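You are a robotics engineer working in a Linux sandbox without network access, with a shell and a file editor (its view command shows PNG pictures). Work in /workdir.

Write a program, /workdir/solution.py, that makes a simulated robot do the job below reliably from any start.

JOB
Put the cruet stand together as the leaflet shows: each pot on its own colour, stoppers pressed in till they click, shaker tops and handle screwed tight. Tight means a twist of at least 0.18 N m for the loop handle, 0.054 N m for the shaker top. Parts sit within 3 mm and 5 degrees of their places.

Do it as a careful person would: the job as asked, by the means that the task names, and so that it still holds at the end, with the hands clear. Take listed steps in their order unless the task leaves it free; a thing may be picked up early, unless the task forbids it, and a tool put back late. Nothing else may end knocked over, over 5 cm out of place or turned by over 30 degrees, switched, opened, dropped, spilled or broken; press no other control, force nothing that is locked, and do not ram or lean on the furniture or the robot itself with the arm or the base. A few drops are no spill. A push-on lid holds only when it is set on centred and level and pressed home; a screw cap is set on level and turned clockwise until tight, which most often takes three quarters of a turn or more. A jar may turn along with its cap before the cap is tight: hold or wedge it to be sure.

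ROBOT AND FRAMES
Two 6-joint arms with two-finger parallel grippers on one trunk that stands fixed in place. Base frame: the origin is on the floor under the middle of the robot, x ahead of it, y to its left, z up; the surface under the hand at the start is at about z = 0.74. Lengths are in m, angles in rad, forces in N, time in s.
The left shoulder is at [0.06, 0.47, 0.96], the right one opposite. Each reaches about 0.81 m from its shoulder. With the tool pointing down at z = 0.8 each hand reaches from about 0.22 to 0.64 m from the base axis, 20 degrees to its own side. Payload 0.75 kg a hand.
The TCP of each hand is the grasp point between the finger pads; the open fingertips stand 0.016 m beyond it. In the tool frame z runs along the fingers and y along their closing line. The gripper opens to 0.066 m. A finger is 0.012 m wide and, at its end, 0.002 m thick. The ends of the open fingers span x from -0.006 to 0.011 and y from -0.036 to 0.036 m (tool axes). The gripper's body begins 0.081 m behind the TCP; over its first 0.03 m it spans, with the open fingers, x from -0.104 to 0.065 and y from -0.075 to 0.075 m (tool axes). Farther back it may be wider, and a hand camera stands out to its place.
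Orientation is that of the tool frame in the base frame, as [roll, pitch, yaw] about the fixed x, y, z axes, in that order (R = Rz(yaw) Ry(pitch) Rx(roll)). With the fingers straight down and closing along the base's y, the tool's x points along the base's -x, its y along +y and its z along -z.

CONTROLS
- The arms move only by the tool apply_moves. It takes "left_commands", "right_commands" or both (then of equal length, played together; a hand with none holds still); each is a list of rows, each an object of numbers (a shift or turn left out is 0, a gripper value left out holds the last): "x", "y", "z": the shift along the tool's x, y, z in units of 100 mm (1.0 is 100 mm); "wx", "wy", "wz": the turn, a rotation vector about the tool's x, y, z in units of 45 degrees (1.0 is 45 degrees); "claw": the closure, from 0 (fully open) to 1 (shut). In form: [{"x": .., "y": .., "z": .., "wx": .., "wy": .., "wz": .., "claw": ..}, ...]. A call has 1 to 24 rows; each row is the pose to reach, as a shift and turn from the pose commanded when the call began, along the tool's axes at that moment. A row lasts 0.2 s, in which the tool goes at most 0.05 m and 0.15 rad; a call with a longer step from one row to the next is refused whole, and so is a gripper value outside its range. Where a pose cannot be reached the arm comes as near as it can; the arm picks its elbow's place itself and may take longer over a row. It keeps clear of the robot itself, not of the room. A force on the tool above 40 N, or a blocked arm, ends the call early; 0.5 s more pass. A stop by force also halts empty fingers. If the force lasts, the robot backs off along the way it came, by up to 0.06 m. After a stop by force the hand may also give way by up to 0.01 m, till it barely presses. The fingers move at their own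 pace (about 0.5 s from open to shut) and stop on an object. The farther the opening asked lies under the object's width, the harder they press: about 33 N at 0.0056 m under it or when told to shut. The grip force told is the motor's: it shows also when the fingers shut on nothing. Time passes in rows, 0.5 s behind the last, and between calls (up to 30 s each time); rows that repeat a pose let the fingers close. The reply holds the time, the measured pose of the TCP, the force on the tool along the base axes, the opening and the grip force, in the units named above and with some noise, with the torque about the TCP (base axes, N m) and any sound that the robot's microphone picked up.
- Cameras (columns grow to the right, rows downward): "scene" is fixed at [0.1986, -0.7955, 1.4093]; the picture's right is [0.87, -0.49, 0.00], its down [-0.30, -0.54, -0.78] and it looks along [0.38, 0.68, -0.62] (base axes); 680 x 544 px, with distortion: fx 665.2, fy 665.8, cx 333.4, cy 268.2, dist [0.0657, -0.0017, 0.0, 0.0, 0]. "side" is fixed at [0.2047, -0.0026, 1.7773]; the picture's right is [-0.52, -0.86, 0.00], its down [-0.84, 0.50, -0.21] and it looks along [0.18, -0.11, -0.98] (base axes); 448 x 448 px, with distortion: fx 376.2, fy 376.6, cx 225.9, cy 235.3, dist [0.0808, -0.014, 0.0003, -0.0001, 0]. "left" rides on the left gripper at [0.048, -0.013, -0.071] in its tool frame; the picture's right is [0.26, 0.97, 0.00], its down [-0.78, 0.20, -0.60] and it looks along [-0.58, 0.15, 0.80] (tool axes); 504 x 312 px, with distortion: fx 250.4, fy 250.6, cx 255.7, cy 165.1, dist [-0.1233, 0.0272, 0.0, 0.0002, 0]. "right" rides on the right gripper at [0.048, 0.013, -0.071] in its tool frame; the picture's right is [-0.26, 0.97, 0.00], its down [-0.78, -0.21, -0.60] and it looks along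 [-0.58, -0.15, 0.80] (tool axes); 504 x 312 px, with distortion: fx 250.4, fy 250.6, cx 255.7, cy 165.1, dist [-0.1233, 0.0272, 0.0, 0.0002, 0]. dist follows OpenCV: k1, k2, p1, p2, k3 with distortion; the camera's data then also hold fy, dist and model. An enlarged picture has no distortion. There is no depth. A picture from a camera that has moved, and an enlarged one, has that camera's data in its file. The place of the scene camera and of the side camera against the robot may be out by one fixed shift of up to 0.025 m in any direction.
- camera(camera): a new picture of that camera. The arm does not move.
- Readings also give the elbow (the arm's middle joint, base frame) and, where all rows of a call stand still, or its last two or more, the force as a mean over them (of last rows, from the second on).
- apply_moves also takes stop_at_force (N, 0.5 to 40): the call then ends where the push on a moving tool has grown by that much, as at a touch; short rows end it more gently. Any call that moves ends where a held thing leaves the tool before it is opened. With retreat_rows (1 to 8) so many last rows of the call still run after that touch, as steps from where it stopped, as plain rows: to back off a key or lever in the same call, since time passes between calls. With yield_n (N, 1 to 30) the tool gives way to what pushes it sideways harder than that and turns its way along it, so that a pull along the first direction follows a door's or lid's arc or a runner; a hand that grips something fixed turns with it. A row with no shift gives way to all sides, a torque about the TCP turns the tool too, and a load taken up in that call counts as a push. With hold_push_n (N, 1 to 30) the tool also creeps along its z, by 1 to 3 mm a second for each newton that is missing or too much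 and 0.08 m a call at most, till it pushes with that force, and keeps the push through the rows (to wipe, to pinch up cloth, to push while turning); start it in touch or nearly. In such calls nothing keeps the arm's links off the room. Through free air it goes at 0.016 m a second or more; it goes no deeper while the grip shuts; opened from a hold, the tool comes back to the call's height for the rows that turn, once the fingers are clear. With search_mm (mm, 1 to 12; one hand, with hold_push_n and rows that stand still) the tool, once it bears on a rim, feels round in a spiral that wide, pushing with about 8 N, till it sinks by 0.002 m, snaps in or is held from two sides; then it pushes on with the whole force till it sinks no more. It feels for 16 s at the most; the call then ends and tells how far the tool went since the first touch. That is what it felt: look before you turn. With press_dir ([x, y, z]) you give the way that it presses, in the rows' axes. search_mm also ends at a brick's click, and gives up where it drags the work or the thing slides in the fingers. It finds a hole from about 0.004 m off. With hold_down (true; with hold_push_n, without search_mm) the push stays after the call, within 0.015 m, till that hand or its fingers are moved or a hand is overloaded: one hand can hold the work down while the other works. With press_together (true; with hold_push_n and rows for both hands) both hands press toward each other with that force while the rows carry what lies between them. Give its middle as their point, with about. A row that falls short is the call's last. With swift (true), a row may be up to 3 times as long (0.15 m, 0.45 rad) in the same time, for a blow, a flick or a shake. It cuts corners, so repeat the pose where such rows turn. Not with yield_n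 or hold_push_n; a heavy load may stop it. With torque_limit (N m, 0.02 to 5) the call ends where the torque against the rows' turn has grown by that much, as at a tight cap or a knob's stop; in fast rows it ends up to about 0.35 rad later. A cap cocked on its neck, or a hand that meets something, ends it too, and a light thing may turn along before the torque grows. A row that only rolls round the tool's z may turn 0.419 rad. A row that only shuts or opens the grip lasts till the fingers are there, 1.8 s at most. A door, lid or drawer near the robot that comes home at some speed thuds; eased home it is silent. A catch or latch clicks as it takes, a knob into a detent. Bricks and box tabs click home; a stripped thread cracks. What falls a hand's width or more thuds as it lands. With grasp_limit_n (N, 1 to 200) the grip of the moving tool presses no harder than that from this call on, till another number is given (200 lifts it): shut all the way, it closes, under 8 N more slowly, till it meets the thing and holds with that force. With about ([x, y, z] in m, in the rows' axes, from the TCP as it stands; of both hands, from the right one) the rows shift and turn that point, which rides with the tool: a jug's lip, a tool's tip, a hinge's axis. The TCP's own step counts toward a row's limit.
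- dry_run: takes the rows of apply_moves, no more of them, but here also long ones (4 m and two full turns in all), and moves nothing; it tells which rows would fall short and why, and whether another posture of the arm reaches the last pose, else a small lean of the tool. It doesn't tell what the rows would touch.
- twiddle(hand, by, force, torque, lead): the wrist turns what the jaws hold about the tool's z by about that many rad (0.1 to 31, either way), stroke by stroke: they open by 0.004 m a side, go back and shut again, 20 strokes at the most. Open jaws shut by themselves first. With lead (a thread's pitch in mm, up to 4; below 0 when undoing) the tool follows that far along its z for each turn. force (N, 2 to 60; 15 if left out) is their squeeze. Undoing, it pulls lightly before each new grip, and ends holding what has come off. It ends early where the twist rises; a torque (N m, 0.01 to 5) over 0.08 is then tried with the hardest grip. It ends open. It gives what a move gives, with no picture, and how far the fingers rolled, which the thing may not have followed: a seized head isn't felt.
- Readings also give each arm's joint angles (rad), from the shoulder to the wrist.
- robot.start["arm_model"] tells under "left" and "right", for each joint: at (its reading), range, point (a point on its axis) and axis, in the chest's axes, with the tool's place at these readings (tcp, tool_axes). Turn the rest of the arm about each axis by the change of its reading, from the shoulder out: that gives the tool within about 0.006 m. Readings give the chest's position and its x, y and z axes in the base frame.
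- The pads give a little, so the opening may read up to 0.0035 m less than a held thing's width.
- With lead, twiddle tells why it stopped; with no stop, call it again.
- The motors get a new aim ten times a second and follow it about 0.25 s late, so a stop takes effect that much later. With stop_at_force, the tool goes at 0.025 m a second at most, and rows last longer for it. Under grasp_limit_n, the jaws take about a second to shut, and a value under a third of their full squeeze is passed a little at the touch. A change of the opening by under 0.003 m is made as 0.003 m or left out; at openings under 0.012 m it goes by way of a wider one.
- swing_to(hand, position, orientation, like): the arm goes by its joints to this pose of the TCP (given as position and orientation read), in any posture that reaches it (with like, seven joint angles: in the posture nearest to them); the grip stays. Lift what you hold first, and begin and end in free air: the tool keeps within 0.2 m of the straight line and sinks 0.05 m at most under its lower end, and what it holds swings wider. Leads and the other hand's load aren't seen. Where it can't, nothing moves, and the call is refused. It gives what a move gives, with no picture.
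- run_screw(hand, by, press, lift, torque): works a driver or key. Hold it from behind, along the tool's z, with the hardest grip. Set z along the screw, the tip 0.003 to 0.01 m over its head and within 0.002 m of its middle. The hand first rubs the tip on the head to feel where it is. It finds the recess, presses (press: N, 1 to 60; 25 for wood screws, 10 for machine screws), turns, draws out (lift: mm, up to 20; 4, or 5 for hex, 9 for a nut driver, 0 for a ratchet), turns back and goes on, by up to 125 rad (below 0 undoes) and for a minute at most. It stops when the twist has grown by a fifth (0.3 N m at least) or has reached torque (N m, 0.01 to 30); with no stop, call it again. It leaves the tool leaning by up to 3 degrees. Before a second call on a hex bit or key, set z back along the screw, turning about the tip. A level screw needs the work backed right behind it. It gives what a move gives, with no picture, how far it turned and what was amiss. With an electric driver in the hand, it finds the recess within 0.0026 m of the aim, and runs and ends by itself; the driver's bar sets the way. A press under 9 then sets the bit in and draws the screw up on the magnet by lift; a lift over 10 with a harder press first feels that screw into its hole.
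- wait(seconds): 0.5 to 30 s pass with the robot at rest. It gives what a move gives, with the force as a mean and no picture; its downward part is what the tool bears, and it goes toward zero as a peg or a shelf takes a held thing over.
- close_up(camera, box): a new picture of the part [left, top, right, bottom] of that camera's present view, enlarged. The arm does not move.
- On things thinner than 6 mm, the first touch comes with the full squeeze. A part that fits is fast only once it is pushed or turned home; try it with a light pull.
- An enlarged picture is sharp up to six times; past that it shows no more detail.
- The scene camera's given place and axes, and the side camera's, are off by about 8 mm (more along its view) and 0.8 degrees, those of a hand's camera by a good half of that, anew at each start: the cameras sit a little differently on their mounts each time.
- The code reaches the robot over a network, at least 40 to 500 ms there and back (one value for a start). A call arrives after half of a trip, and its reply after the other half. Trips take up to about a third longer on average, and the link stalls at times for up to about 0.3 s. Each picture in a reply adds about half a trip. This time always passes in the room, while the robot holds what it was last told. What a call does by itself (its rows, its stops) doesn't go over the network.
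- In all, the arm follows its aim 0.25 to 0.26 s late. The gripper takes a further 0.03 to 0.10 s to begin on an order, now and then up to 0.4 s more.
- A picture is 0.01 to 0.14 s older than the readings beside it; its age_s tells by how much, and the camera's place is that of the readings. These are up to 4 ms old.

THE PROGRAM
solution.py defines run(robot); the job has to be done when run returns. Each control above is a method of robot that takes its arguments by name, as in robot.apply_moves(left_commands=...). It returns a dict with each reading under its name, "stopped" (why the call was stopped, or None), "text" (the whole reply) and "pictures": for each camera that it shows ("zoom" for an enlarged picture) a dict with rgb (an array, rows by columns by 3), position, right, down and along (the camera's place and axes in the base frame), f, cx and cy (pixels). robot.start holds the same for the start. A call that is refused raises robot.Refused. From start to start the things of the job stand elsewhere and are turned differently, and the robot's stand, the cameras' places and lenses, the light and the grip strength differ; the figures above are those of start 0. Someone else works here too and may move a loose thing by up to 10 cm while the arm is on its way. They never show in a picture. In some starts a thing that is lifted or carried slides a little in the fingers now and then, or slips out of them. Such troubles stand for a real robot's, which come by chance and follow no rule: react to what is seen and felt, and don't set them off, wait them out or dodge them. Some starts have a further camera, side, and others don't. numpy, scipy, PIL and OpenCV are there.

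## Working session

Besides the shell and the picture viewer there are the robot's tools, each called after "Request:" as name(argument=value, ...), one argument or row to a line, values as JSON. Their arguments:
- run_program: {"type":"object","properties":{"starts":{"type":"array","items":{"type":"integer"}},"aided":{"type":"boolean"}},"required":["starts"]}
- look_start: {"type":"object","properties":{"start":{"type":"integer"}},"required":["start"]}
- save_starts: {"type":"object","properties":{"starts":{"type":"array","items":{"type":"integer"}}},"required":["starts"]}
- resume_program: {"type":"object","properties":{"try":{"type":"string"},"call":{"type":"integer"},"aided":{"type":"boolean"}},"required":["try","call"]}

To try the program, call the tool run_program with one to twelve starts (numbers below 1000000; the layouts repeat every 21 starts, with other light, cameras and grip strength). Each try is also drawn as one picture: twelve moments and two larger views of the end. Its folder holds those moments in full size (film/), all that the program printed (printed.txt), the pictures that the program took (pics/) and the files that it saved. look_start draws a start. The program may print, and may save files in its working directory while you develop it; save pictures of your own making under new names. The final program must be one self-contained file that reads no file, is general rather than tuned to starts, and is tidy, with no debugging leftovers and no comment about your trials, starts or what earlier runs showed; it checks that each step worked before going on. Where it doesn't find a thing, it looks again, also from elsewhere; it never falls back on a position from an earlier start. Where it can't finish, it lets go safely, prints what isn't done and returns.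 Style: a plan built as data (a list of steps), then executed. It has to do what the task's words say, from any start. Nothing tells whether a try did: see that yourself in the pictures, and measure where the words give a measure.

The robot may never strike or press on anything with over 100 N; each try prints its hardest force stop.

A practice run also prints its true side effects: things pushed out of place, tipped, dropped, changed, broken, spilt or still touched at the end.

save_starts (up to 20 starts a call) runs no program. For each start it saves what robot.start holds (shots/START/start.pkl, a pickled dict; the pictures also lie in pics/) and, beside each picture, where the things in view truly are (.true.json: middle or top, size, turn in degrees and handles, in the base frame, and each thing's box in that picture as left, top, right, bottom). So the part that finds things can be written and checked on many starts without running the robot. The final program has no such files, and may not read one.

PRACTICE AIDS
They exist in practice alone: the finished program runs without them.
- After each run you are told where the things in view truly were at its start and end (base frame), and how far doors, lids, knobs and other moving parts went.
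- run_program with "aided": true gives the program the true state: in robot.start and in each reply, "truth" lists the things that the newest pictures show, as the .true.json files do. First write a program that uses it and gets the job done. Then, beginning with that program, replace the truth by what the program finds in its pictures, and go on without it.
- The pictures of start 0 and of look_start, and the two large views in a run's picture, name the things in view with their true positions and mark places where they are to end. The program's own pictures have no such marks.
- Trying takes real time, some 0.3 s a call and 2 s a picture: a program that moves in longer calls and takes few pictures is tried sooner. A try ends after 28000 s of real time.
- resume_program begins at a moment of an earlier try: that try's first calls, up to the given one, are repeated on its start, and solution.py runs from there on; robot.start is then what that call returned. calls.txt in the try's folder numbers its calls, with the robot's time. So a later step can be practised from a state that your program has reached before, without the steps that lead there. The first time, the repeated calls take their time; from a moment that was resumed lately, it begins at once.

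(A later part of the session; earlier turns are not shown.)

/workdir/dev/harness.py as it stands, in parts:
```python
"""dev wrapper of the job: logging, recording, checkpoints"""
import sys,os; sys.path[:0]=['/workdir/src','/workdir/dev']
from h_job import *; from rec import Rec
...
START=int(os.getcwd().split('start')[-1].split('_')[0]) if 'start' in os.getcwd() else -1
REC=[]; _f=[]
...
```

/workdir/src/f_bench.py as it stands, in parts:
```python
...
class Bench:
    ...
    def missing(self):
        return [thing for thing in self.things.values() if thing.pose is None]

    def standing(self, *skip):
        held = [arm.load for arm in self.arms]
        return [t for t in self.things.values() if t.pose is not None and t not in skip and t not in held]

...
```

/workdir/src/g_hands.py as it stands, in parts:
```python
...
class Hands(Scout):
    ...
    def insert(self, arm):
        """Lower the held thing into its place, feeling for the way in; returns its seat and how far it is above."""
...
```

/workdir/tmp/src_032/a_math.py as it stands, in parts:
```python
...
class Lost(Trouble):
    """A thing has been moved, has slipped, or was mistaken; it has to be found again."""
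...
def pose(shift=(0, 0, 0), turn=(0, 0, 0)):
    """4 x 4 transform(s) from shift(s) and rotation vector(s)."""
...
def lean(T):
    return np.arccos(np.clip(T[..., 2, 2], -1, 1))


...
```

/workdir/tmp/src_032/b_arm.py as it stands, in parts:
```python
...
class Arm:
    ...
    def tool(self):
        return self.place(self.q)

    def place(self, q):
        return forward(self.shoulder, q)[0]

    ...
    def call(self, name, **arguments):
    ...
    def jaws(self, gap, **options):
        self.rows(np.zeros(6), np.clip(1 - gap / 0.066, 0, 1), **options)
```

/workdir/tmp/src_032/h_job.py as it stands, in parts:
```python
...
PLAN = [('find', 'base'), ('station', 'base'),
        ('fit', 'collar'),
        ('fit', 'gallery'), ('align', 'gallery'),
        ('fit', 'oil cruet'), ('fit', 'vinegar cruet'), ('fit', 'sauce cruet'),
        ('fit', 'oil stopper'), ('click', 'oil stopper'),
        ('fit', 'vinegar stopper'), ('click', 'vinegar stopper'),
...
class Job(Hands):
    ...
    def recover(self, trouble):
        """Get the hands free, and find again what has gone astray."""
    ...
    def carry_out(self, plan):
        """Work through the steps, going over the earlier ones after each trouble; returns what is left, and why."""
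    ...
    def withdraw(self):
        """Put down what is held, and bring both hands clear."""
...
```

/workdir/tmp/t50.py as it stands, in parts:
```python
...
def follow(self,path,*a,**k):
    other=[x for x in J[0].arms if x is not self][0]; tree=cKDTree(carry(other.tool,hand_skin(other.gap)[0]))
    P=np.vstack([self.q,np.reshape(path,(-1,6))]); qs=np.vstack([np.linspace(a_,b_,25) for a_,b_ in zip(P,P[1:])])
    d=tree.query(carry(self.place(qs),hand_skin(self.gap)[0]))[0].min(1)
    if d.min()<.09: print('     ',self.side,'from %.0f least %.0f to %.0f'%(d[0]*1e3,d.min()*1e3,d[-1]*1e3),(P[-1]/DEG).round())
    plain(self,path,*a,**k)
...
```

```bash
cd /workdir && for s in 23 31; do echo "=== $s"; awk '/== flip first/{p=1} p' runs/036_start$s/log.txt | grep -v -E "bias|review" | cut -c1-150; done
```

```text
=== 23
[121 196] == flip first top
[125 203]     far 0.68 after 0.68
[125 203] measure first top sup 0.68 share 1.00  [-1.02 -0.17 -0.02] [-0.03  0.12  0.08]
[131 209] take first top right miss [-0.69 -0.66 -2.14] gap 34.3 of 52 at [ 2.19 -0.02 14.34] tilt 0 q [27. 51. 66.  0. 62. -3.] [-0.6 -1.1  3.4]
[131 209] turn over right 0.6
[135 217] in_hand first top sup 0.72 share 0.89 [-0.13 -0.64  0.34] [0.03 0.09 0.05]
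[135 217]     slid sup 0.72 share 0.89 [-0.13 -0.64  0.34] [0.03 0.09 0.05]
[139 225]     far 0.64 after 0.64
[139 225] measure first top sup 0.64 share 1.00  [ 2.14 -5.06 -0.3 ] [5.22 2.5  0.11]
[144 230] take first top left miss [1.11 0.17 0.22] gap 32.9 of 52 at [0.79 0.5  8.49] tilt 180 q [ -40.   25.  103. -113.   64.   44.] [-2.   2.8  1.
[151 244] in_hand first top sup 0.70 share 0.78 [-1.17 -1.44  1.63] [-1.51 -0.7   0.18]
[151 244]     slid sup 0.72 share 0.78 [-1.05  7.21 -0.62] [2.23 1.   0.5 ]
[159 253] measure first top sup 0.79 share 1.00 P [ 0.39  0.13 -1.22] [-0.68  0.37  0.02]
[159 253] FLIPPED 180.0
[160 258] TROUBLE Lost('the first top is not where it was expected') 
[164 262] search 0 missing ['first top'] doubtful []
[175 277]   found first top 0.69 [383.46 -30.75 749.98] 180
[175 277] search 1 missing [] doubtful []
[175 277] == right first top
[175 277] RIGHTING 179.75361938728784
[179 281]     either way 29 -25
[179 281] measure first top sup 0.77 share 1.00  [-0.08 -0.21 -0.17] [-0.02  0.03 -0.09]
[188 290] take first top right miss [1.09 0.48 1.27] gap 35.0 of 52 at [ 0.03 -0.96 11.14] tilt 180 q [54. 54. 62. -1. 64.  4.] [2.  1.3 2. ]
[188 290] turn over right 0.6
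[193 298] in_hand first top sup 0.90 share 0.85 [-0.15 -0.12  0.28] [-0.97 -0.84  0.07]
[193 298]     either way -14 -28
[197 305]     far 0.71 after 0.71
[197 305]     either way -25 -22
[197 305] measure first top sup 0.71 share 1.00  [ 2.15 -0.06 -0.42] [-0.19  0.98  0.06]
[204 312] take first top left miss [-0.59  1.28 -1.18] gap 34.3 of 52 at [1.92 2.06 7.44] tilt 0 q [ -42.   23.  106. -118.   61.   47.] [0.  2.8 0.8]
[211 327] in_hand first top sup 0.72 share 0.90 [ 0.08  0.24 -0.34] [ 0.4   0.06 -0.11]
[211 327]     slid sup 0.72 share 0.90 [ 0.08  0.24 -0.34] [ 0.4   0.06 -0.11]
[211 327]     either way -17 -30
[219 336]     far 0.70 after 0.70
[219 336]     either way 9 -32
[219 336] measure first top sup 0.70 share 1.00  [ 0.64 -1.74 -0.11] [-0.43  0.41 -0.19]
[219 336] plan first top direct inf pick 0.2 put 0.0
[219 336]   staged 4.0 [ 0.32 -0.1   0.74]
[225 352]     either way 7 -32
[225 352] measure first top sup 0.76 share 1.00  [ 0.62 -0.29  0.51] [ 0.01 -0.09 -0.18]
[232 359] take first top right miss [-0.5  -0.14  0.13] gap 34.7 of 52 at [2.01 0.25 8.72] tilt 10 q [54. 48. 75. -1. 47.  5.] [-2.7 -3.9  0.8]
[236 364] in_hand first top sup 0.69 share 0.90 [ 0.06 -0.08  1.  ] [-0.17  0.28 -0.08]
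[236 364]     slid sup 0.69 share 0.90 [ 0.06 -0.08  1.  ] [-0.17  0.28 -0.08]
[236 364]     either way -17 -30
[244 373]     far 0.72 after 0.72
[244 373]     either way 7 -33
[244 373] measure first top sup 0.72 share 1.00  [ 1.57 -0.3   0.48] [ 0.15  0.73 -1.09]
[244 373] RIGHTED 0.0
[244 373] == flip second top
[249 384]     far 0.72 after 0.72
[249 384] measure second top sup 0.72 share 1.00  [ 0.59 -0.23 -0.08] [0.03 0.16 0.01]
[254 388] take second top left miss [-0.38  0.74 -0.06] gap 35.0 of 52 at [ 1.99  0.89 12.18] tilt 0 q [-53.  25. 119.  -0.  35.  -3.] [-0.4 -1.3  6.5
[254 388] turn over left 0.6
[258 396] in_hand second top sup 0.68 share 0.90 [0.13 0.27 0.49] [ 0.31  0.35 -0.1 ]
[258 396]     slid sup 0.68 share 0.90 [0.14 0.27 0.52] [ 0.44  0.51 -0.1 ]
[262 404] measure second top sup 0.80 share 1.00  [ 0.43 -0.98  1.59] [ 0.87 -1.14  0.33]
[268 409] take second top right miss [-0.88 -0.11  0.92] gap 34.3 of 52 at [2.24 0.48 8.45] tilt 180 q [ 41.  21. 108. 120.  58. -48.] [-1.6 -2.8  1.2
[274 422] in_hand second top sup 0.81 share 0.82 [ 0.92  0.91 -1.73] [-0.65  0.75 -0.66]
[282 429] measure second top sup 0.80 share 1.00  [ 0.59 -0.22 -0.55] [-1.07 -0.33 -1.11]
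[282 429] FLIPPED 180.0
[283 434] TROUBLE Lost('the second top is not where it was expected') 
[287 438] search 0 missing ['second top'] doubtful []
[298 457]   found second top 0.69 [370.68 -27.72 749.67] 180
[298 457] search 1 missing [] doubtful []
[298 457] == right second top
[298 457] RIGHTING 179.81677084926255
[303 469]     either way 29 -25
[303 469] measure second top sup 0.78 share 1.00  [-0.59 -0.12 -0.  ] [-0.03  0.04 -0.09]
[309 475] take second top right miss [ 0.68  0.02 -0.5 ] gap 34.7 of 52 at [-0.28 -0.43 11.32] tilt 180 q [55. 52. 64.  0. 63.  5.] [1.  1.1 4.8]
[309 475] turn over right 0.6
[313 482] in_hand second top sup 0.64 share 0.85 [-0.27 -0.36  0.07] [-0.26 -0.11 -0.18]
[313 482]     slid sup 0.64 share 0.85 [-0.27 -0.36  0.07] [-0.26 -0.11 -0.18]
[313 482]     either way -15 -34
[317 488]     far 0.70 after 0.70
[317 488]     either way -30 -24
[317 488] measure second top sup 0.70 share 1.00  [ 1.09  0.26 -0.4 ] [ 0.56 -0.77  0.13]
[322 493] take second top left miss [-0.29  0.2  -0.93] gap 34.5 of 52 at [0.11 1.32 8.56] tilt 0 q [ -42.   22.  108. -121.   60.  -41.] [-1.2  2.1  
[329 509] in_hand second top sup 0.68 share 0.90 [ 0.38  0.8  -0.64] [-0.13  0.1  -0.16]
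[329 509]     slid sup 0.68 share 0.90 [ 0.38  0.75 -0.66] [-0.27  0.24 -0.16]
[329 509]     either way -12 -30
[337 518]     far 0.68 after 0.68
[337 518]     either way 2 -34
[337 518] measure second top sup 0.68 share 1.00  [ 0.74 -3.35  0.28] [ 0.84 -0.2   0.71]
[337 518] plan second top direct inf pick 0.2 put 0.0
[337 518]   staged 4.0 [ 0.3  -0.16  0.74]
[343 534]     far 0.66 after 0.66
[343 534]     either way 15 -41
[343 534] measure second top sup 0.66 share 1.00  [-0.71  0.52  0.4 ] [-0.08 -0.04 -0.  ]
[349 540] take second top right miss [ 1.17  0.2  -0.57] gap 34.5 of 52 at [1.68 0.6  9.55] tilt 10 q [  57.   47.   77.   -8.   48. -137.] [-1.8 -2.8
[354 550] in_hand second top sup 0.67 share 0.89 [1.01 0.29 0.65] [ 0.08 -0.15 -0.55]
[354 550]     slid sup 0.67 share 0.89 [1.07 0.28 0.51] [ 0.06 -0.13 -0.62]
[354 550]     either way -16 -33
[362 559]     either way 21 -33
[362 559] measure second top sup 0.73 share 1.00  [ 0.08 -0.57 -0.05] [-0.76 -0.24 -1.06]
[362 559] RIGHTED 0.0
=== 31
[136 265] == flip first top
[140 280]     far 0.68 after 0.68
[140 280] measure first top sup 0.68 share 1.00  [-0.89  0.11  0.91] [0.08 0.01 0.1 ]
[145 286] take first top right miss [0.49 0.64 1.32] gap 34.3 of 52 at [-0.32  0.76 10.97] tilt 0 q [25. 55. 59.  0. 66. 15.] [-4.  -2.   2.6]
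[145 286] turn over right 0.5
[149 294] in_hand first top sup 0.63 share 0.89 [-1.43 -1.9   0.25] [-0.08  0.06  0.25]
[149 294]     slid sup 0.63 share 0.89 [-1.43 -1.9   0.25] [-0.08  0.06  0.25]
[153 302] measure first top sup 0.77 share 1.00  [-2.34 -4.28 -0.23] [ 0.75 -1.91  0.47]
[160 310] take first top left miss [-0.35  1.56  0.59] gap 33.7 of 52 at [ 1.18 -0.65  7.69] tilt 180 q [ -41.   23.  106. -117.   62.  -44.] [-2.7  2
[166 324] in_hand first top sup 0.65 share 0.88 [-1.77  1.72  0.97] [1.06 0.45 0.35]
[166 324]     slid sup 0.70 share 0.85 [ 4.12  0.3  -6.35] [11.96  2.17  0.45]
[174 335]     far 0.66 after 0.66
[174 335] measure first top sup 0.66 share 1.00 P [-0.98 -0.98 -1.67] [ 2.62 -1.09 -0.11]
[174 335] FLIPPED 180.0
[175 340] TROUBLE Lost('the first top is not where it was expected') 
[179 344] search 0 missing ['first top'] doubtful []
[192 368]   found first top 0.63 [439.58  64.64 749.74] 179
[192 368] search 1 missing [] doubtful []
[192 368] == right first top
[192 368] RIGHTING 179.35039079558487
[198 383]     far 0.63 after 0.63
[198 383]     either way 26 -20
[198 383] measure first top sup 0.63 share 1.00 P [ 0.36  0.63 -0.39] [-0.12 -0.08  0.  ]
[204 391] take first top left miss [-0.85  0.61 -3.34] gap 34.3 of 52 at [ 2.06  0.67 15.03] tilt 180 q [-47.  56.  57.   0.  67.   3.] [ 2.8 -2.4  8.
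[204 391] turn over left 0.5
[209 400] in_hand first top sup 0.82 share 0.78 [ 0.26 -0.48  0.04] [ 0.5  -0.61  0.02]
[209 400]     either way -13 -30
[213 408]     either way -20 -15
[213 408] measure first top sup 0.74 share 1.00  [1.44 0.85 0.29] [-0.66  0.57 -0.02]
[218 414] take first top right miss [-0.7   0.16  0.96] gap 34.7 of 52 at [3.28 0.97 8.31] tilt 0 q [ 41.  23. 105. 119.  59. -47.] [-2.2 -4.1  0.8]
[224 426] in_hand first top sup 0.74 share 0.90 [ 0.39  0.35 -0.65] [0.32 0.12 0.09]
[224 426]     either way -10 -26
[232 436]     far 0.69 after 0.69
[232 436]     either way 10 -34
[232 436] measure first top sup 0.69 share 1.00  [-0.41  1.93 -1.07] [0.22 0.22 1.01]
[232 436] plan first top direct inf pick 0.1 put 0.0
[232 436]   staged 3.9 [ 0.32 -0.23  0.74]
[236 445]     far 0.66 after 0.66
[236 445]     either way 20 -39
[236 445] measure first top sup 0.66 share 1.00 P [ 0.09 -1.24 -1.58] [ 0.   -0.06  0.  ]
[241 451] take first top right miss [ 1.14 -0.03  0.21] gap 34.7 of 52 at [-0.19 -1.09  7.97] tilt 10 q [ 56.  43.  85.  12.  48. 108.] [ 0.1 -2.2  1.
[245 458] in_hand first top sup 0.68 share 0.89 [-0.95 -0.59 -0.86] [ 0.08 -0.99  0.35]
[245 458]     slid sup 0.68 share 0.90 [-0.95 -0.63 -0.97] [ 0.18 -1.19 -0.38]
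[245 458]     either way -11 -29
[253 469]     far 0.70 after 0.70
[253 469]     either way 22 -39
[253 469] measure first top sup 0.70 share 1.00 P [-0.18  0.7  -1.07] [-0.2  -0.07  0.01]
[253 469] RIGHTED 0.0
[253 469] == flip second top
[257 474]     far 0.62 after 0.62
[257 474] measure second top sup 0.62 share 1.00  [ 0.68  0.03 -0.86] [ 0.05 -0.04 -0.02]
[262 480] take second top right miss [-0.18  0.93  0.02] gap 34.7 of 52 at [ 0.74  1.09 11.97] tilt 0 q [31. 37. 94. -0. 48.  1.] [0.3 0.1 4.8]
[262 480] turn over right 0.5
[266 489] in_hand second top sup 0.70 share 0.90 [ 0.03 -0.23  0.29] [-0.04  0.14  0.11]
[266 489]     slid sup 0.70 share 0.90 [ 0.03 -0.23  0.29] [-0.04  0.14  0.11]
[270 498] measure second top sup 0.77 share 1.00  [-1.    0.17  0.55] [-0.26 -0.68  0.1 ]
[275 504] take second top left miss [ 0.8  -0.72  0.1 ] gap 34.7 of 52 at [1.49 1.01 8.7 ] tilt 180 q [ -41.   22.  107. -120.   60.   48.] [-1.3  3.1
[281 517] in_hand second top sup 0.64 share 0.88 [-0.17  0.11 -1.3 ] [-0.25  0.21  0.  ]
[281 517]     slid sup 0.64 share 0.88 [-0.17  0.11 -1.3 ] [-0.25  0.21  0.  ]
[289 528] measure second top sup 0.73 share 1.00 P [-0.47  0.28 -0.05] [ 0.68  0.79 -0.04]
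[289 528] FLIPPED 180.0
[290 533] TROUBLE Lost('the second top is not where it was expected') 
[294 537] search 0 missing ['second top'] doubtful []
[304 551]   found second top 0.59 [440.99  67.17 750.26] 180
[304 551] search 1 missing [] doubtful []
[304 551] == right second top
[304 551] RIGHTING 179.6650500396953
[308 558]     far 0.64 after 0.64
[308 558]     either way 24 -18
[308 558] measure second top sup 0.64 share 1.00  [-0.04  0.22 -0.59] [ 0.    0.01 -0.11]
[314 566] take second top left miss [-0.05 -0.46  1.88] gap 34.3 of 52 at [-0.46  0.1  10.6 ] tilt 180 q [-46.  56.  57.  -0.  67.   3.] [ 0.  -0.1  3
[314 566] turn over left 0.5
[318 573] in_hand second top sup 0.76 share 0.79 [-0.39 -1.17  0.05] [ 1.06 -0.98  0.02]
[318 573]     either way -8 -22
[322 580]     far 0.70 after 0.70
[322 580]     either way -31 -17
[322 580] measure second top sup 0.70 share 1.00  [0.51 1.3  0.6 ] [-0.93  0.82  0.01]
[327 587] take second top right miss [-0.85  0.53  0.85] gap 34.7 of 52 at [ 1.84 -1.27  9.11] tilt 0 q [ 41.  23. 106. 119.  60.  43.] [-3.3 -2.8  1.
[334 602] in_hand second top sup 0.74 share 0.91 [-0.33 -0.88 -0.28] [-0.11  0.16  0.05]
[334 602]     either way -10 -25
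[342 611]     far 0.68 after 0.68
[342 611]     either way 10 -33
[342 611] measure second top sup 0.68 share 1.00  [-0.08  2.09 -1.09] [-0.34 -0.7   0.05]
[342 611] plan second top direct inf pick 0.1 put 0.0
[342 611]   staged 3.9 [ 0.44 -0.23  0.74]
[346 617]     far 0.66 after 0.66
[346 617]     either way 10 -32
[346 617] measure second top sup 0.66 share 1.00  [ 0.12 -0.22 -0.83] [-0.02 -0.07  0.09]
[352 624] take second top right miss [-0.59  0.91  3.49] gap 34.7 of 52 at [0.82 1.28 5.44] tilt 0 q [ 59.  46.  79.   0.  55. -11.] [-0.5  1.7  5.5]
[356 630] in_hand second top sup 0.65 share 0.90 [-0.52 -0.3  -0.84] [-0.36 -0.17 -0.14]
[356 630]     slid sup 0.65 share 0.90 [-0.49 -0.28 -0.83] [-0.27 -0.01  0.71]
[356 630]     either way -13 -30
[364 640]     far 0.66 after 0.66
[364 640]     either way 7 -31
[364 640] measure second top sup 0.66 share 1.00  [ 0.08  0.69 -0.96] [-0.06  0.26  0.91]
[364 640] RIGHTED 0.0
```

```bash
cd /workdir && cat >> dev/harness.py <<'E'
class Slipper(Job):
    """lets each listed thing go once, in the middle of its first carry"""
    def go(s,arm,goal):
        thing=arm.load
        if not (thing and thing.name in s.todrop and not thing.fitted and np.linalg.norm((arm.place(goal)-arm.tool)[:3,3])>.09): return super().go(arm,goal)
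        s.todrop.remove(thing.name); k=int(s.rng.integers(1,9)); way=s.way(arm,goal)
        def rows(moves,claw=None,**o):
            scaled=np.reshape(moves,(-1,6))/np.repeat([.1,np.pi/4],3); j=min(k,len(scaled)-2)
            rr=[dict(zip(('x','y','z','wx','wy','wz'),map(float,r))) for r in scaled[:j+1]]
            rr[-1]['claw']=float(np.clip(1-(arm.grasp.width+.008)/.066,0,1))
            arm.load=None; arm.call('apply_moves',**{arm.side+'_commands':rr}); arm.sent=arm.reading; return 'drop'
        arm.rows=rows
        try: arm.follow(way)
        finally: del arm.rows
        thing.pose=arm.tool@arm.hold; log('DROP',thing.name,'row',k,thing.middle*1e3,'%.0f'%(lean(thing.pose)/DEG))
        arm.jaws(0); raise Lost(thing)
def slips(robot,names,skip=('screw','click'),tries=4):
    r=Rec(robot); REC[:]=[r]; LOG[:]=[_log]; t0=time.time(); job=Slipper(r); job.todrop=set(names); job.rng=np.random.default_rng(START)
    plan=[p for p in PLAN if p[0] not in skip]; import h_job; h_job.TRIES=tries; h_job.print=lambda *a:None
    try:
        while True:
            job.failures=0; left,trouble=job.carry_out(plan)
            if not left: break
            print('FAILED',left[0],trouble,r.n); log('FAILED',left[0],trouble)
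            try: job.recover(None)
            except Trouble: break
            gone={t.name for t in job.missing()} or {left[0][1]}
            if gone&{'base','collar','gallery'}: break
            for _ in range(2): gone|={t.name for t in job.things.values() if t.guide and t.guide.name in gone}
            plan=[p for p in plan if p[1] not in gone]
            for t in job.missing(): t.pose=pose((3,0,0)); t.stuck=True
            job.standing=lambda *skip,f=job.standing:[t for t in f(*skip) if t.pose[0,3]<2]
        job.withdraw(); print('END calls',r.n,'real %.0f'%(time.time()-t0))
    except Exception:
        log(traceback.format_exc()); print(traceback.format_exc()[-500:])
E
python3 - <<'E'
import sys; sys.path.insert(0,'/workdir/dev'); from ed import *
sub('/workdir/dev/harness.py',"            job.standing=lambda *skip,f=job.standing:[t for t in f(*skip) if t.pose[0,3]<2]\n","")
sub('/workdir/dev/harness.py','''in the middle of its first carry"""\n''','''in the middle of its first carry"""\n    def standing(s,*skip): return [t for t in super().standing(*skip) if t.pose[0,3]<2]\n''')
E
cat > solution.py <<'E'
import sys; sys.path[:0]=['/workdir/dev']
import harness
A=['collar','oil cruet','sauce cruet','vinegar stopper','salt shaker','second top','crock','lid','handle']
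B=['gallery','vinegar cruet','oil stopper','sauce stopper','pepper shaker','first top','liner','lid','handle']
def run(robot): harness.slips(robot, (A,B)[harness.START%2])
E
df -h /workdir | tail -1
```

```text
/dev/vda        252G  5.1G   77G   7% /
```

Request:
run_program(
  starts=[24,27,32,35,38,41],
)

```text
start 24: the program ran to its end; ended at 2797 s after 1428 calls; force stops 0; side effects: cruet salt top on the floor; picture: runs/037_start24/film.png
truly, at the start (base frame, m): cruet base middle [0.49, 0.066, 0.777], turned -99.0 degrees; spacer collar middle [0.526, -0.178, 0.755], turned -89.0 degrees; ring gallery middle [0.58, 0.268, 0.75], turned -89.0 degrees; oil cruet middle [0.287, -0.239, 0.794], turned -53.0 degrees; vinegar cruet middle [0.628, -0.183, 0.794], turned -138.0 degrees; sauce cruet middle [0.407, -0.257, 0.794], turned 164.0 degrees; salt shaker middle [0.301, -0.093, 0.77], turned -175.0 degrees; mustard crock middle [0.286, -0.169, 0.766], turned -2.0 degrees; mustard liner middle [0.276, 0.118, 0.765], turned -64.0 degrees; mustard lid middle [0.366, -0.142, 0.753], turned -126.0 degrees; pepper shaker middle [0.605, -0.114, 0.77], turned -15.0 degrees; loop handle middle [0.395, 0.348, 0.748], turned 57.0 degrees; oil stopper middle [0.334, 0.336, 0.75], turned 92.0 degrees; vinegar stopper middle [0.388, 0.293, 0.75], turned 152.0 degrees; sauce stopper middle [0.439, -0.11, 0.75], turned -152.0 degrees; shaker top middle [0.287, 0.049, 0.75], turned -76.0 degrees
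truly, at the end (base frame, m): cruet base middle [0.387, -0.044, 0.777], turned -114.0 degrees; spacer collar middle [0.387, -0.044, 0.767], turned -153.0 degrees; ring gallery middle [0.39, -0.044, 0.792], turned -113.0 degrees; oil cruet middle [0.433, -0.011, 0.806], turned 119.0 degrees; vinegar cruet middle [0.439, -0.066, 0.806], turned -44.0 degrees; sauce cruet middle [0.394, -0.099, 0.806], turned 4.0 degrees; salt shaker middle [0.382, 0.011, 0.782], turned -176.0 degrees; mustard crock middle [0.337, -0.021, 0.778], turned -129.0 degrees; mustard liner middle [0.337, -0.021, 0.787], turned 12.0 degrees; mustard lid middle [0.691, -0.027, 0.752], turned -130.0 degrees; pepper shaker middle [0.343, -0.077, 0.782], turned -55.0 degrees; loop handle middle [0.388, -0.044, 0.879], turned 180.0 degrees; oil stopper middle [0.433, -0.01, 0.868], turned -32.0 degrees; vinegar stopper middle [0.439, -0.066, 0.868], turned 164.0 degrees; sauce stopper middle [0.394, -0.099, 0.868], turned -31.0 degrees; shaker top middle [0.298, 1.092, 0.01], turned 152.0 degrees
FAILED ('fit', 'second top') the second top is not where it was expected 1185
FAILED ('fit', 'lid') no hand can take the lid and move it as it has to be moved 1329
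END calls 1428 real 3692

start 27: the program ran to its end; ended at 1779 s after 1189 calls; force stops 0; side effects: none; picture: runs/037_start27/film.png
truly, at the start (base frame, m): cruet base middle [0.54, 0.08, 0.777], turned -90.0 degrees; spacer collar middle [0.658, 0.047, 0.755], turned 9.0 degrees; ring gallery middle [0.637, 0.268, 0.75], turned 93.0 degrees; oil cruet middle [0.611, -0.159, 0.794], turned -176.0 degrees; vinegar cruet middle [0.609, -0.228, 0.794], turned 124.0 degrees; sauce cruet middle [0.603, -0.072, 0.794], turned -95.0 degrees; salt shaker middle [0.311, 0.002, 0.77], turned 71.0 degrees; mustard crock middle [0.43, -0.079, 0.766], turned -131.0 degrees; mustard liner middle [0.516, -0.051, 0.765], turned 43.0 degrees; mustard lid middle [0.497, -0.233, 0.753], turned 95.0 degrees; pepper shaker middle [0.52, -0.162, 0.77], turned 17.0 degrees; loop handle middle [0.44, 0.313, 0.756], turned 107.0 degrees; oil stopper middle [0.333, 0.194, 0.75], turned 130.0 degrees; vinegar stopper middle [0.412, 0.029, 0.75], turned -160.0 degrees; sauce stopper middle [0.319, 0.067, 0.75], turned -147.0 degrees; shaker top middle [0.303, 0.133, 0.75], turned -40.0 degrees
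truly, at the end (base frame, m): cruet base middle [0.434, 0.108, 0.777], turned -102.0 degrees; spacer collar middle [0.434, 0.109, 0.767], turned 6.0 degrees; ring gallery middle [0.436, 0.109, 0.792], turned -103.0 degrees; oil cruet middle [0.472, 0.151, 0.806], turned -99.0 degrees; vinegar cruet middle [0.489, 0.098, 0.806], turned -78.0 degrees; sauce cruet middle [0.451, 0.056, 0.806], turned -26.0 degrees; salt shaker middle [0.417, 0.162, 0.782], turned 109.0 degrees; mustard crock middle [0.379, 0.121, 0.778], turned -87.0 degrees; mustard liner middle [0.379, 0.12, 0.787], turned 70.0 degrees; mustard lid middle [0.379, 0.12, 0.819], turned -175.0 degrees; pepper shaker middle [0.396, 0.067, 0.782], turned -1.0 degrees; loop handle middle [0.434, 0.109, 0.879], turned 20.0 degrees; oil stopper middle [0.472, 0.151, 0.868], turned 112.0 degrees; vinegar stopper middle [0.489, 0.097, 0.868], turned 172.0 degrees; sauce stopper middle [0.451, 0.055, 0.868], turned -12.0 degrees; shaker top middle [0.396, 0.067, 0.819], turned -35.0 degrees
END calls 1189 real 2336

start 32: the program ran to its end; ended at 919 s after 334 calls; force stops 0; side effects: none; picture: runs/037_start32/film.png
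truly, at the start (base frame, m): cruet base middle [0.561, 0.275, 0.777], turned 153.0 degrees; spacer collar middle [0.343, 0.503, 0.755], turned 150.0 degrees; ring gallery middle [0.596, 0.517, 0.75], turned -83.0 degrees; oil cruet middle [0.613, 0.095, 0.794], turned -68.0 degrees; vinegar cruet middle [0.715, 0.07, 0.794], turned 4.0 degrees; sauce cruet middle [0.683, -0.019, 0.794], turned 90.0 degrees; salt shaker middle [0.319, -0.047, 0.77], turned 106.0 degrees; mustard crock middle [0.418, 0.029, 0.766], turned -141.0 degrees; mustard liner middle [0.331, 0.066, 0.765], turned 0.0 degrees; mustard lid middle [0.531, -0.021, 0.753], turned -144.0 degrees; pepper shaker middle [0.462, 0.124, 0.77], turned 6.0 degrees; loop handle middle [0.348, 0.394, 0.753], turned 146.0 degrees; oil stopper middle [0.33, 0.174, 0.75], turned -55.0 degrees; vinegar stopper middle [0.489, 0.47, 0.75], turned 144.0 degrees; sauce stopper middle [0.402, 0.101, 0.75], turned -146.0 degrees; shaker top middle [0.385, 0.169, 0.75], turned 89.0 degrees
truly, at the end (base frame, m): cruet base middle [0.52, 0.243, 0.777], turned 159.0 degrees; spacer collar middle [0.483, 0.435, 0.75], turned -115.0 degrees; ring gallery middle [0.596, 0.517, 0.75], turned -83.0 degrees; oil cruet middle [0.613, 0.095, 0.794], turned -68.0 degrees; vinegar cruet middle [0.715, 0.07, 0.794], turned 4.0 degrees; sauce cruet middle [0.683, -0.019, 0.794], turned 90.0 degrees; salt shaker middle [0.319, -0.047, 0.77], turned 106.0 degrees; mustard crock middle [0.418, 0.029, 0.766], turned -141.0 degrees; mustard liner middle [0.331, 0.066, 0.765], turned 0.0 degrees; mustard lid middle [0.531, -0.021, 0.753], turned -144.0 degrees; loop handle middle [0.349, 0.394, 0.753], turned 146.0 degrees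; oil stopper middle [0.33, 0.174, 0.75], turned -55.0 degrees; vinegar stopper middle [0.489, 0.47, 0.75], turned 144.0 degrees; sauce stopper middle [0.402, 0.101, 0.75], turned -146.0 degrees; shaker top middle [0.385, 0.169, 0.75], turned 89.0 degrees; shaker top middle [0.346, 0.248, 0.75], turned -70.0 degrees
FAILED ('fit', 'collar') the collar is not where it was expected 325
END calls 334 real 1350

start 35: the program ran to its end; ended at 1728 s after 1117 calls; force stops 0; side effects: none; picture: runs/037_start35/film.png
truly, at the start (base frame, m): cruet base middle [0.536, -0.04, 0.777], turned -93.0 degrees; spacer collar middle [0.385, -0.033, 0.755], turned -13.0 degrees; ring gallery middle [0.599, 0.166, 0.75], turned 74.0 degrees; oil cruet middle [0.666, -0.237, 0.794], turned -67.0 degrees; vinegar cruet middle [0.676, -0.072, 0.794], turned -161.0 degrees; sauce cruet middle [0.511, -0.275, 0.794], turned 166.0 degrees; salt shaker middle [0.571, -0.175, 0.77], turned -1.0 degrees; mustard crock middle [0.334, -0.305, 0.766], turned 43.0 degrees; mustard liner middle [0.338, -0.125, 0.765], turned -172.0 degrees; mustard lid middle [0.745, -0.31, 0.753], turned -93.0 degrees; pepper shaker middle [0.445, -0.269, 0.77], turned 0.0 degrees; loop handle middle [0.346, 0.096, 0.753], turned -91.0 degrees; oil stopper middle [0.299, 0.184, 0.75], turned -120.0 degrees; vinegar stopper middle [0.41, 0.015, 0.75], turned -28.0 degrees; sauce stopper middle [0.401, -0.089, 0.75], turned 161.0 degrees; shaker top middle [0.332, -0.241, 0.75], turned 87.0 degrees
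truly, at the end (base frame, m): cruet base middle [0.391, -0.046, 0.777], turned -94.0 degrees; spacer collar middle [0.39, -0.045, 0.767], turned -16.0 degrees; ring gallery middle [0.393, -0.046, 0.792], turned -94.0 degrees; oil cruet middle [0.422, 0.001, 0.806], turned -22.0 degrees; vinegar cruet middle [0.684, 0.025, 0.761], turned 149.0 degrees; sauce cruet middle [0.416, -0.096, 0.806], turned -171.0 degrees; salt shaker middle [0.366, 0.005, 0.782], turned 19.0 degrees; mustard crock middle [0.335, -0.042, 0.778], turned 82.0 degrees; mustard liner middle [0.336, -0.043, 0.787], turned 165.0 degrees; mustard lid middle [0.335, -0.043, 0.819], turned 11.0 degrees; pepper shaker middle [0.359, -0.092, 0.783], turned 37.0 degrees; loop handle middle [0.391, -0.045, 0.879], turned -4.0 degrees; oil stopper middle [0.422, 0.001, 0.868], turned 75.0 degrees; vinegar stopper middle [0.356, -0.217, 0.75], turned -180.0 degrees; sauce stopper middle [0.416, -0.096, 0.868], turned -88.0 degrees; shaker top middle [0.36, -0.092, 0.819], turned 13.0 degrees
FAILED ('fit', 'vinegar cruet') no hand can take the vinegar cruet and move it as it has to be moved 507
END calls 1117 real 2267

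start 38: the program ran to its end; ended at 4115 s after 1656 calls; force stops 0; side effects: cruet sauce on the floor; cruet sauce stopper on the floor; picture: runs/037_start38/film.png
truly, at the start (base frame, m): cruet base middle [0.576, -0.017, 0.777], turned -97.0 degrees; spacer collar middle [0.677, 0.177, 0.755], turned -46.0 degrees; ring gallery middle [0.554, 0.184, 0.75], turned -100.0 degrees; oil cruet middle [0.688, -0.183, 0.794], turned -170.0 degrees; vinegar cruet middle [0.57, -0.236, 0.794], turned 90.0 degrees; sauce cruet middle [0.585, -0.316, 0.794], turned 23.0 degrees; salt shaker middle [0.4, -0.225, 0.77], turned 51.0 degrees; mustard crock middle [0.587, -0.163, 0.766], turned 78.0 degrees; mustard liner middle [0.329, -0.132, 0.765], turned 40.0 degrees; mustard lid middle [0.5, -0.233, 0.753], turned -14.0 degrees; pepper shaker middle [0.711, -0.339, 0.77], turned 14.0 degrees; loop handle middle [0.339, 0.182, 0.752], turned 154.0 degrees; oil stopper middle [0.426, 0.299, 0.75], turned -166.0 degrees; vinegar stopper middle [0.393, 0.031, 0.75], turned 156.0 degrees; sauce stopper middle [0.392, -0.153, 0.75], turned -137.0 degrees; shaker top middle [0.338, -0.029, 0.75], turned -108.0 degrees
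truly, at the end (base frame, m): cruet base middle [0.435, -0.113, 0.777], turned -120.0 degrees; spacer collar middle [0.435, -0.112, 0.767], turned 16.0 degrees; ring gallery middle [0.437, -0.113, 0.792], turned -121.0 degrees; oil cruet middle [0.485, -0.085, 0.806], turned -81.0 degrees; vinegar cruet middle [0.484, -0.142, 0.806], turned 110.0 degrees; sauce cruet middle [0.544, -1.262, 0.021], turned -2.0 degrees; salt shaker middle [0.437, -0.056, 0.782], turned -62.0 degrees; mustard crock middle [0.388, -0.083, 0.778], turned -43.0 degrees; mustard liner middle [0.389, -0.083, 0.787], turned 30.0 degrees; mustard lid middle [0.389, -0.082, 0.819], turned -179.0 degrees; pepper shaker middle [0.387, -0.14, 0.782], turned 3.0 degrees; loop handle middle [0.435, -0.112, 0.879], turned 61.0 degrees; oil stopper middle [0.485, -0.085, 0.868], turned 92.0 degrees; vinegar stopper middle [0.483, -0.141, 0.868], turned 135.0 degrees; sauce stopper middle [1.086, -0.719, 0.01], turned -111.0 degrees; shaker top middle [0.437, -0.056, 0.819], turned -101.0 degrees
FAILED ('fit', 'sauce cruet') the sauce cruet is nowhere to be seen 688
FAILED ('fit', 'handle') the sauce stopper is nowhere to be seen 1606
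END calls 1656 real 6186

start 41: the program ran to its end; ended at 2580 s after 1408 calls; force stops 0; side effects: none; picture: runs/037_start41/film.png
truly, at the start (base frame, m): cruet base middle [0.49, 0.03, 0.777], turned -90.0 degrees; spacer collar middle [0.325, -0.052, 0.755], turned -154.0 degrees; ring gallery middle [0.555, 0.23, 0.75], turned -168.0 degrees; oil cruet middle [0.279, 0.021, 0.794], turned 106.0 degrees; vinegar cruet middle [0.672, -0.002, 0.794], turned 108.0 degrees; sauce cruet middle [0.296, -0.171, 0.794], turned -50.0 degrees; salt shaker middle [0.646, 0.089, 0.77], turned -73.0 degrees; mustard crock middle [0.511, -0.188, 0.766], turned 27.0 degrees; mustard liner middle [0.417, -0.209, 0.765], turned -73.0 degrees; mustard lid middle [0.389, -0.106, 0.753], turned 22.0 degrees; pepper shaker middle [0.608, -0.121, 0.77], turned 5.0 degrees; loop handle middle [0.414, 0.189, 0.751], turned -2.0 degrees; oil stopper middle [0.363, 0.106, 0.75], turned -109.0 degrees; vinegar stopper middle [0.281, -0.049, 0.75], turned -177.0 degrees; sauce stopper middle [0.288, 0.229, 0.75], turned 126.0 degrees; shaker top middle [0.348, 0.025, 0.75], turned -4.0 degrees
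truly, at the end (base frame, m): cruet base middle [0.427, -0.087, 0.777], turned -78.0 degrees; spacer collar middle [0.428, -0.086, 0.767], turned -93.0 degrees; ring gallery middle [0.429, -0.087, 0.792], turned -78.0 degrees; oil cruet middle [0.445, -0.033, 0.806], turned 89.0 degrees; vinegar cruet middle [0.698, 0.082, 0.761], turned 157.0 degrees; sauce cruet middle [0.466, -0.128, 0.806], turned -64.0 degrees; salt shaker middle [0.39, -0.045, 0.782], turned 164.0 degrees; mustard crock middle [0.373, -0.098, 0.778], turned -33.0 degrees; mustard liner middle [0.373, -0.099, 0.787], turned 68.0 degrees; mustard lid middle [0.372, -0.099, 0.819], turned -134.0 degrees; pepper shaker middle [0.411, -0.14, 0.782], turned -168.0 degrees; loop handle middle [0.427, -0.087, 0.879], turned 52.0 degrees; oil stopper middle [0.155, 0.103, 0.056], turned 152.0 degrees; vinegar stopper middle [0.281, -0.049, 0.75], turned -177.0 degrees; sauce stopper middle [0.466, -0.128, 0.868], turned 84.0 degrees; shaker top middle [0.39, -0.045, 0.819], turned -51.0 degrees
FAILED ('fit', 'vinegar cruet') no hand can take the vinegar cruet and move it as it has to be moved 503
FAILED ('fit', 'oil stopper') no hand can take the oil stopper and move it as it has to be moved 798
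END calls 1408 real 4013
```

```bash
cd /workdir; for s in 24 27 32 35 38 41; do echo "=== $s"; grep -E "DROP|TROUBLE|FAILED|  found|turn over" runs/037_start$s/log.txt | awk '/DROP/{p=1} p' | grep -v "not where" | sed -e 's/  */ /g' | cut -c1-100 | awk '{k=$0; sub(/^\[[0-9 ]*\]/,"",k); if(k!=last)print; last=k}' | head -42; done
```

```text
=== 24
[156 283] DROP salt shaker row 4 [ 311.66 -107.39 902.76] 0
[173 309] found salt shaker 0.65 [ 309.46 -100.86 770.57] 0
[290 502] DROP collar row 3 [ 523.55 -176.47 888.58] 0
[307 524] found collar 0.52 [ 526.05 -176.86 755.07] 1
[437 720] DROP oil cruet row 7 [ 329.34 -186.07 922.14] 8
[455 746] found oil cruet 0.50 [ 325.66 -203.08 793.51] 0
[582 1009] found lid 0.57 [694.11 -25.04 751.39] 127
[611 1067] found sauce cruet 0.59 [ 408.64 -257.46 794.27] 1
[622 1093] DROP sauce cruet row 4 [ 411.12 -246.5 925.79] 0
[638 1113] found sauce cruet 0.58 [ 408.41 -257.32 794.28] 0
[749 1300] DROP vinegar stopper row 7 [437.1 173.8 884.09] 91
[766 1323] found vinegar stopper 0.55 [440.02 193.27 750.16] 92
[939 1571] DROP second top row 5 [333.41 -43.57 874.14] 1
[1032 1839] TROUBLE Trouble('the second top is nowhere to be seen') 
[1087 2004] found second top 0.30 [303.38 197.47 759.54] 110
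[1118 2136] TROUBLE Trouble('the second top is nowhere to be seen') 
[1163 2262] found second top 0.40 [ 245.92 -317.31 752.51] 156
[1180 2338] found second top 0.55 [ 312.49 -321.48 753.24] 151
[1200 2390] DROP crock row 2 [ 288.03 -167.94 871.84] 0
[1218 2417] found crock 0.64 [ 316.16 -129.13 757.3 ] 89
[1317 2585] TROUBLE Trouble('no hand can take the lid and move it as it has to be moved') 
[1329 2602] FAILED ('fit', 'lid') no hand can take the lid and move it as it has to be moved
[1345 2630] DROP handle row 5 [387.3 291.43 878.46] 87
[1361 2648] found handle 0.39 [376.97 297.65 756.04] 99
[1367 2668] found handle 0.36 [377.14 297.15 756.06] 99
=== 27
[251 396] DROP gallery row 1 [639.14 271.48 829.11] 1
[267 418] found gallery 0.55 [637.98 271.33 750.22] 0
[399 609] DROP vinegar cruet row 6 [ 603.44 -188.05 916.9 ] 19
[416 630] found vinegar cruet 0.61 [ 702.8 -140.94 760.4 ] 91
[525 794] DROP oil stopper row 2 [333.09 198.5 853.27] 92
[542 813] found oil stopper 0.53 [332.23 199.37 749.57] 91
[616 908] DROP sauce stopper row 3 [320.15 72.01 882.13] 92
[634 938] found sauce stopper 0.56 [330.16 104.67 750.47] 94
[742 1097] DROP pepper shaker row 8 [ 513.62 -135.68 902.25] 19
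[758 1114] found pepper shaker 0.49 [ 598.83 -151.46 757.7 ] 90
[834 1241] DROP first top row 1 [ 357.8 -157.76 832.63] 1
[856 1280] found first top 0.49 [ 356.36 -155.71 749.48] 0
[968 1434] DROP liner row 5 [486.42 8.62 935.26] 2
[987 1463] found liner 0.45 [506.2 -15.85 765.23] 0
[1054 1563] DROP lid row 3 [ 497.82 -234.24 882.27] 0
[1070 1582] found lid 0.63 [ 498.11 -233.69 752.71] 1
[1120 1648] DROP handle row 4 [438.4 308.16 882.96] 91
[1137 1667] found handle 0.34 [441.82 312.12 755.88] 97
[1144 1684] found handle 0.31 [442.28 312.7 758.05] 98
=== 32
[169 303] DROP collar row 8 [396.41 472.91 882.48] 6
[185 321] found collar 0.32 [264.91 331.13 750.1 ] 91
[192 335] found collar 0.48 [196.56 253.87 755.66] 72
[211 389] found collar 0.28 [209.03 282.63 749.82] 91
[217 402] found collar 0.35 [191.04 338.02 757.47] 17
[223 434] found collar 0.30 [299.31 -75.39 755.98] 15
[233 485] found collar 0.30 [ 273.12 -120.55 757.63] 153
[259 592] found collar 0.47 [234.56 530.21 749.97] 90
[289 662] found collar 0.40 [484.88 433.06 753.57] 68
[296 708] found collar 0.37 [496.25 668.77 756.44] 138
[303 751] found collar 0.35 [609.84 500.18 756.94] 38
[309 789] found collar 0.30 [564.39 492.17 758.68] 124
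[315 827] found collar 0.29 [613.45 529.03 759.85] 22
[321 868] found collar 0.28 [235.09 402.12 753.86] 104
=== 35
[187 310] DROP sauce stopper row 1 [399.9 -90.42 825.46] 91
[203 332] found sauce stopper 0.51 [401.01 -89.9 749.78] 91
[333 520] found gallery 0.59 [661.85 226.8 749.38] 0
[345 541] DROP gallery row 3 [661.82 228.47 881.81] 0
[362 563] found gallery 0.60 [661.02 227.47 749.97] 0
[482 753] DROP vinegar cruet row 7 [650.65 -53.32 921.22] 24
[499 770] found vinegar cruet 0.64 [685.02 26.76 760.59] 90
[499 770] TROUBLE Trouble('no hand can take the vinegar cruet and move it as it has to be moved') 
[507 784] FAILED ('fit', 'vinegar cruet') no hand can take the vinegar cruet and move it as it has t
[557 843] DROP oil stopper row 4 [308.94 186.17 877.83] 92
[575 867] found oil stopper 0.58 [302.36 185.41 750.18] 91
[675 1005] DROP pepper shaker row 8 [ 378.87 -117.76 945.07] 0
[702 1054] found pepper shaker 0.36 [ 388.51 -196.39 758.01] 89
[711 1084] found pepper shaker 0.57 [ 394.41 -196.36 757.61] 90
[754 1172] DROP first top row 8 [ 424.08 -113.28 917.98] 1
[792 1237] found first top 0.62 [ 500.91 -267.66 749.31] 179
[802 1267] turn over right 0.5
[924 1420] DROP liner row 2 [ 321.02 -148.86 867.16] 0
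[941 1439] found liner 0.54 [ 354.14 -162.1 755.95] 85
[986 1502] DROP lid row 8 [ 620.39 -160.71 883.38] 12
[1002 1517] found lid 0.59 [ 534.57 -181.8 753.26] 1
[1046 1578] DROP handle row 1 [346.98 98.42 827.82] 98
[1064 1600] found handle 0.41 [347.61 99.29 753.06] 98
[1071 1623] found handle 0.38 [346.89 99.12 754.41] 99
=== 38
[214 420] DROP collar row 2 [676.99 176.26 863.77] 0
[231 442] found collar 0.62 [677.68 148.82 749.97] 90
[367 669] DROP oil cruet row 4 [ 655.59 -152.51 930.56] 0
[384 692] found oil cruet 0.55 [ 690.21 -183.97 793.44] 0
[470 844] DROP sauce cruet row 3 [ 585.5 -315.6 929.54] 0
[539 1072] found sauce cruet 0.28 [742.06 -87.49 794.12] 151
[546 1119] TROUBLE Trouble('the sauce cruet is nowhere to be seen') 
[590 1280] found sauce cruet 0.29 [ 408.39 -466.29 792.71] 150
[617 1416] TROUBLE Trouble('the sauce cruet is nowhere to be seen') 
[641 1482] found sauce cruet 0.28 [775.46 -78.2 775.8 ] 71
[688 1713] TROUBLE Trouble('the sauce cruet is nowhere to be seen') 
[688 1713] FAILED ('fit', 'sauce cruet') the sauce cruet is nowhere to be seen
[737 1825] DROP vinegar stopper row 2 [390.78 32.59 852.39] 92
[755 1861] found vinegar stopper 0.61 [389.64 32.49 749.88] 91
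[801 1941] DROP salt shaker row 4 [ 415.56 -192.93 910.61] 0
[818 1965] found salt shaker 0.76 [ 400.15 -224.7 769.89] 0
[928 2141] DROP second top row 6 [ 391.37 -219.45 877.63] 1
[944 2161] found second top 0.61 [ 440.45 -227.55 749.89] 180
[956 2179] turn over right 0.5
[1027 2309] DROP crock row 4 [ 586.03 -165.37 926.32] 0
[1045 2338] found crock 0.66 [ 585.46 -162.87 765.86] 180
[1063 2389] TROUBLE Trouble('the crock cannot be set down the way it is held') 
[1215 2635] DROP lid row 6 [ 450.67 -149.5 924. ] 0
[1231 2656] found lid 0.57 [ 453.34 -266.22 751.4 ] 129
[1292 2851] found sauce stopper 0.27 [791.94 -36.23 751.52] 69
[1295 2880] TROUBLE Trouble('there is no place to look from') 
[1373 3033] DROP handle row 1 [337.27 179.65 827.56] 90
[1398 3081] found handle 0.46 [333.82 178.37 749.55] 93
[1409 3112] found sauce stopper 0.35 [455.15 458.72 751.42] 111
[1417 3155] found sauce stopper 0.32 [495.06 368.08 759.73] 23
[1459 3360] TROUBLE Trouble('the sauce stopper is nowhere to be seen') 
[1488 3449] found sauce stopper 0.31 [414.22 494.11 753.77] 109
[1494 3486] found sauce stopper 0.36 [454.56 480.37 760.09] 30
[1511 3580] found sauce stopper 0.28 [495.34 369.4 756.55] 129
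[1529 3679] TROUBLE Trouble('the sauce stopper is nowhere to be seen') 
[1543 3728] found sauce stopper 0.28 [448.9 467.69 750.18] 92
[1606 4000] TROUBLE Trouble('the sauce stopper is nowhere to be seen') 
[1606 4000] FAILED ('fit', 'handle') the sauce stopper is nowhere to be seen
=== 41
[134 237] DROP lid row 6 [ 370.04 -106.42 884.74] 4
[151 258] found lid 0.64 [ 343.97 -130.95 750.98] 128
[271 431] DROP gallery row 8 [509.47 47.15 878.89] 1
[288 447] found gallery 0.54 [523.05 77.09 750.18] 0
[475 672] DROP vinegar cruet row 7 [653.61 5.59 934.57] 27
[495 706] found vinegar cruet 0.56 [700.5 83. 761.2] 90
[495 706] TROUBLE Trouble('no hand can take the vinegar cruet and move it as it has to be moved') 
[503 719] FAILED ('fit', 'vinegar cruet') no hand can take the vinegar cruet and move it as it has t
[550 777] DROP oil stopper row 7 [324.35 78.48 848.97] 73
[635 1056] TROUBLE Trouble('the oil stopper is nowhere to be seen') 
[798 1650] found oil stopper 0.30 [802.46 96.89 759.56] 152
[798 1650] TROUBLE Trouble('no hand can take the oil stopper and move it as it has to be moved') 
[798 1650] FAILED ('fit', 'oil stopper') no hand can take the oil stopper and move it as it has to b
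[818 1706] DROP sauce stopper row 6 [330.38 208.1 882.4 ] 90
[834 1725] found sauce stopper 0.64 [321.49 213.61 749.72] 93
[884 1781] found salt shaker 0.71 [630.31 130.42 757.23] 91
[937 1858] DROP pepper shaker row 2 [ 607.16 -122.01 871.31] 0
[954 1880] found pepper shaker 0.62 [ 573.18 -147.55 757.92] 90
[1025 1980] DROP first top row 3 [359.62 10.98 856.78] 0
[1042 2003] found first top 0.37 [357.75 -11.71 749.11] 179
[1050 2022] found first top 0.52 [360.53 -13.22 752.27] 158
[1060 2059] turn over right 0.4
[1206 2259] DROP liner row 7 [ 396.03 -145.47 887.66] 0
[1223 2277] found liner 0.62 [ 327.53 -171.77 755.57] 84
[1338 2470] DROP handle row 3 [413.52 191.35 883.83] 91
[1356 2492] found handle 0.48 [421.54 188.89 750.5 ] 91
```

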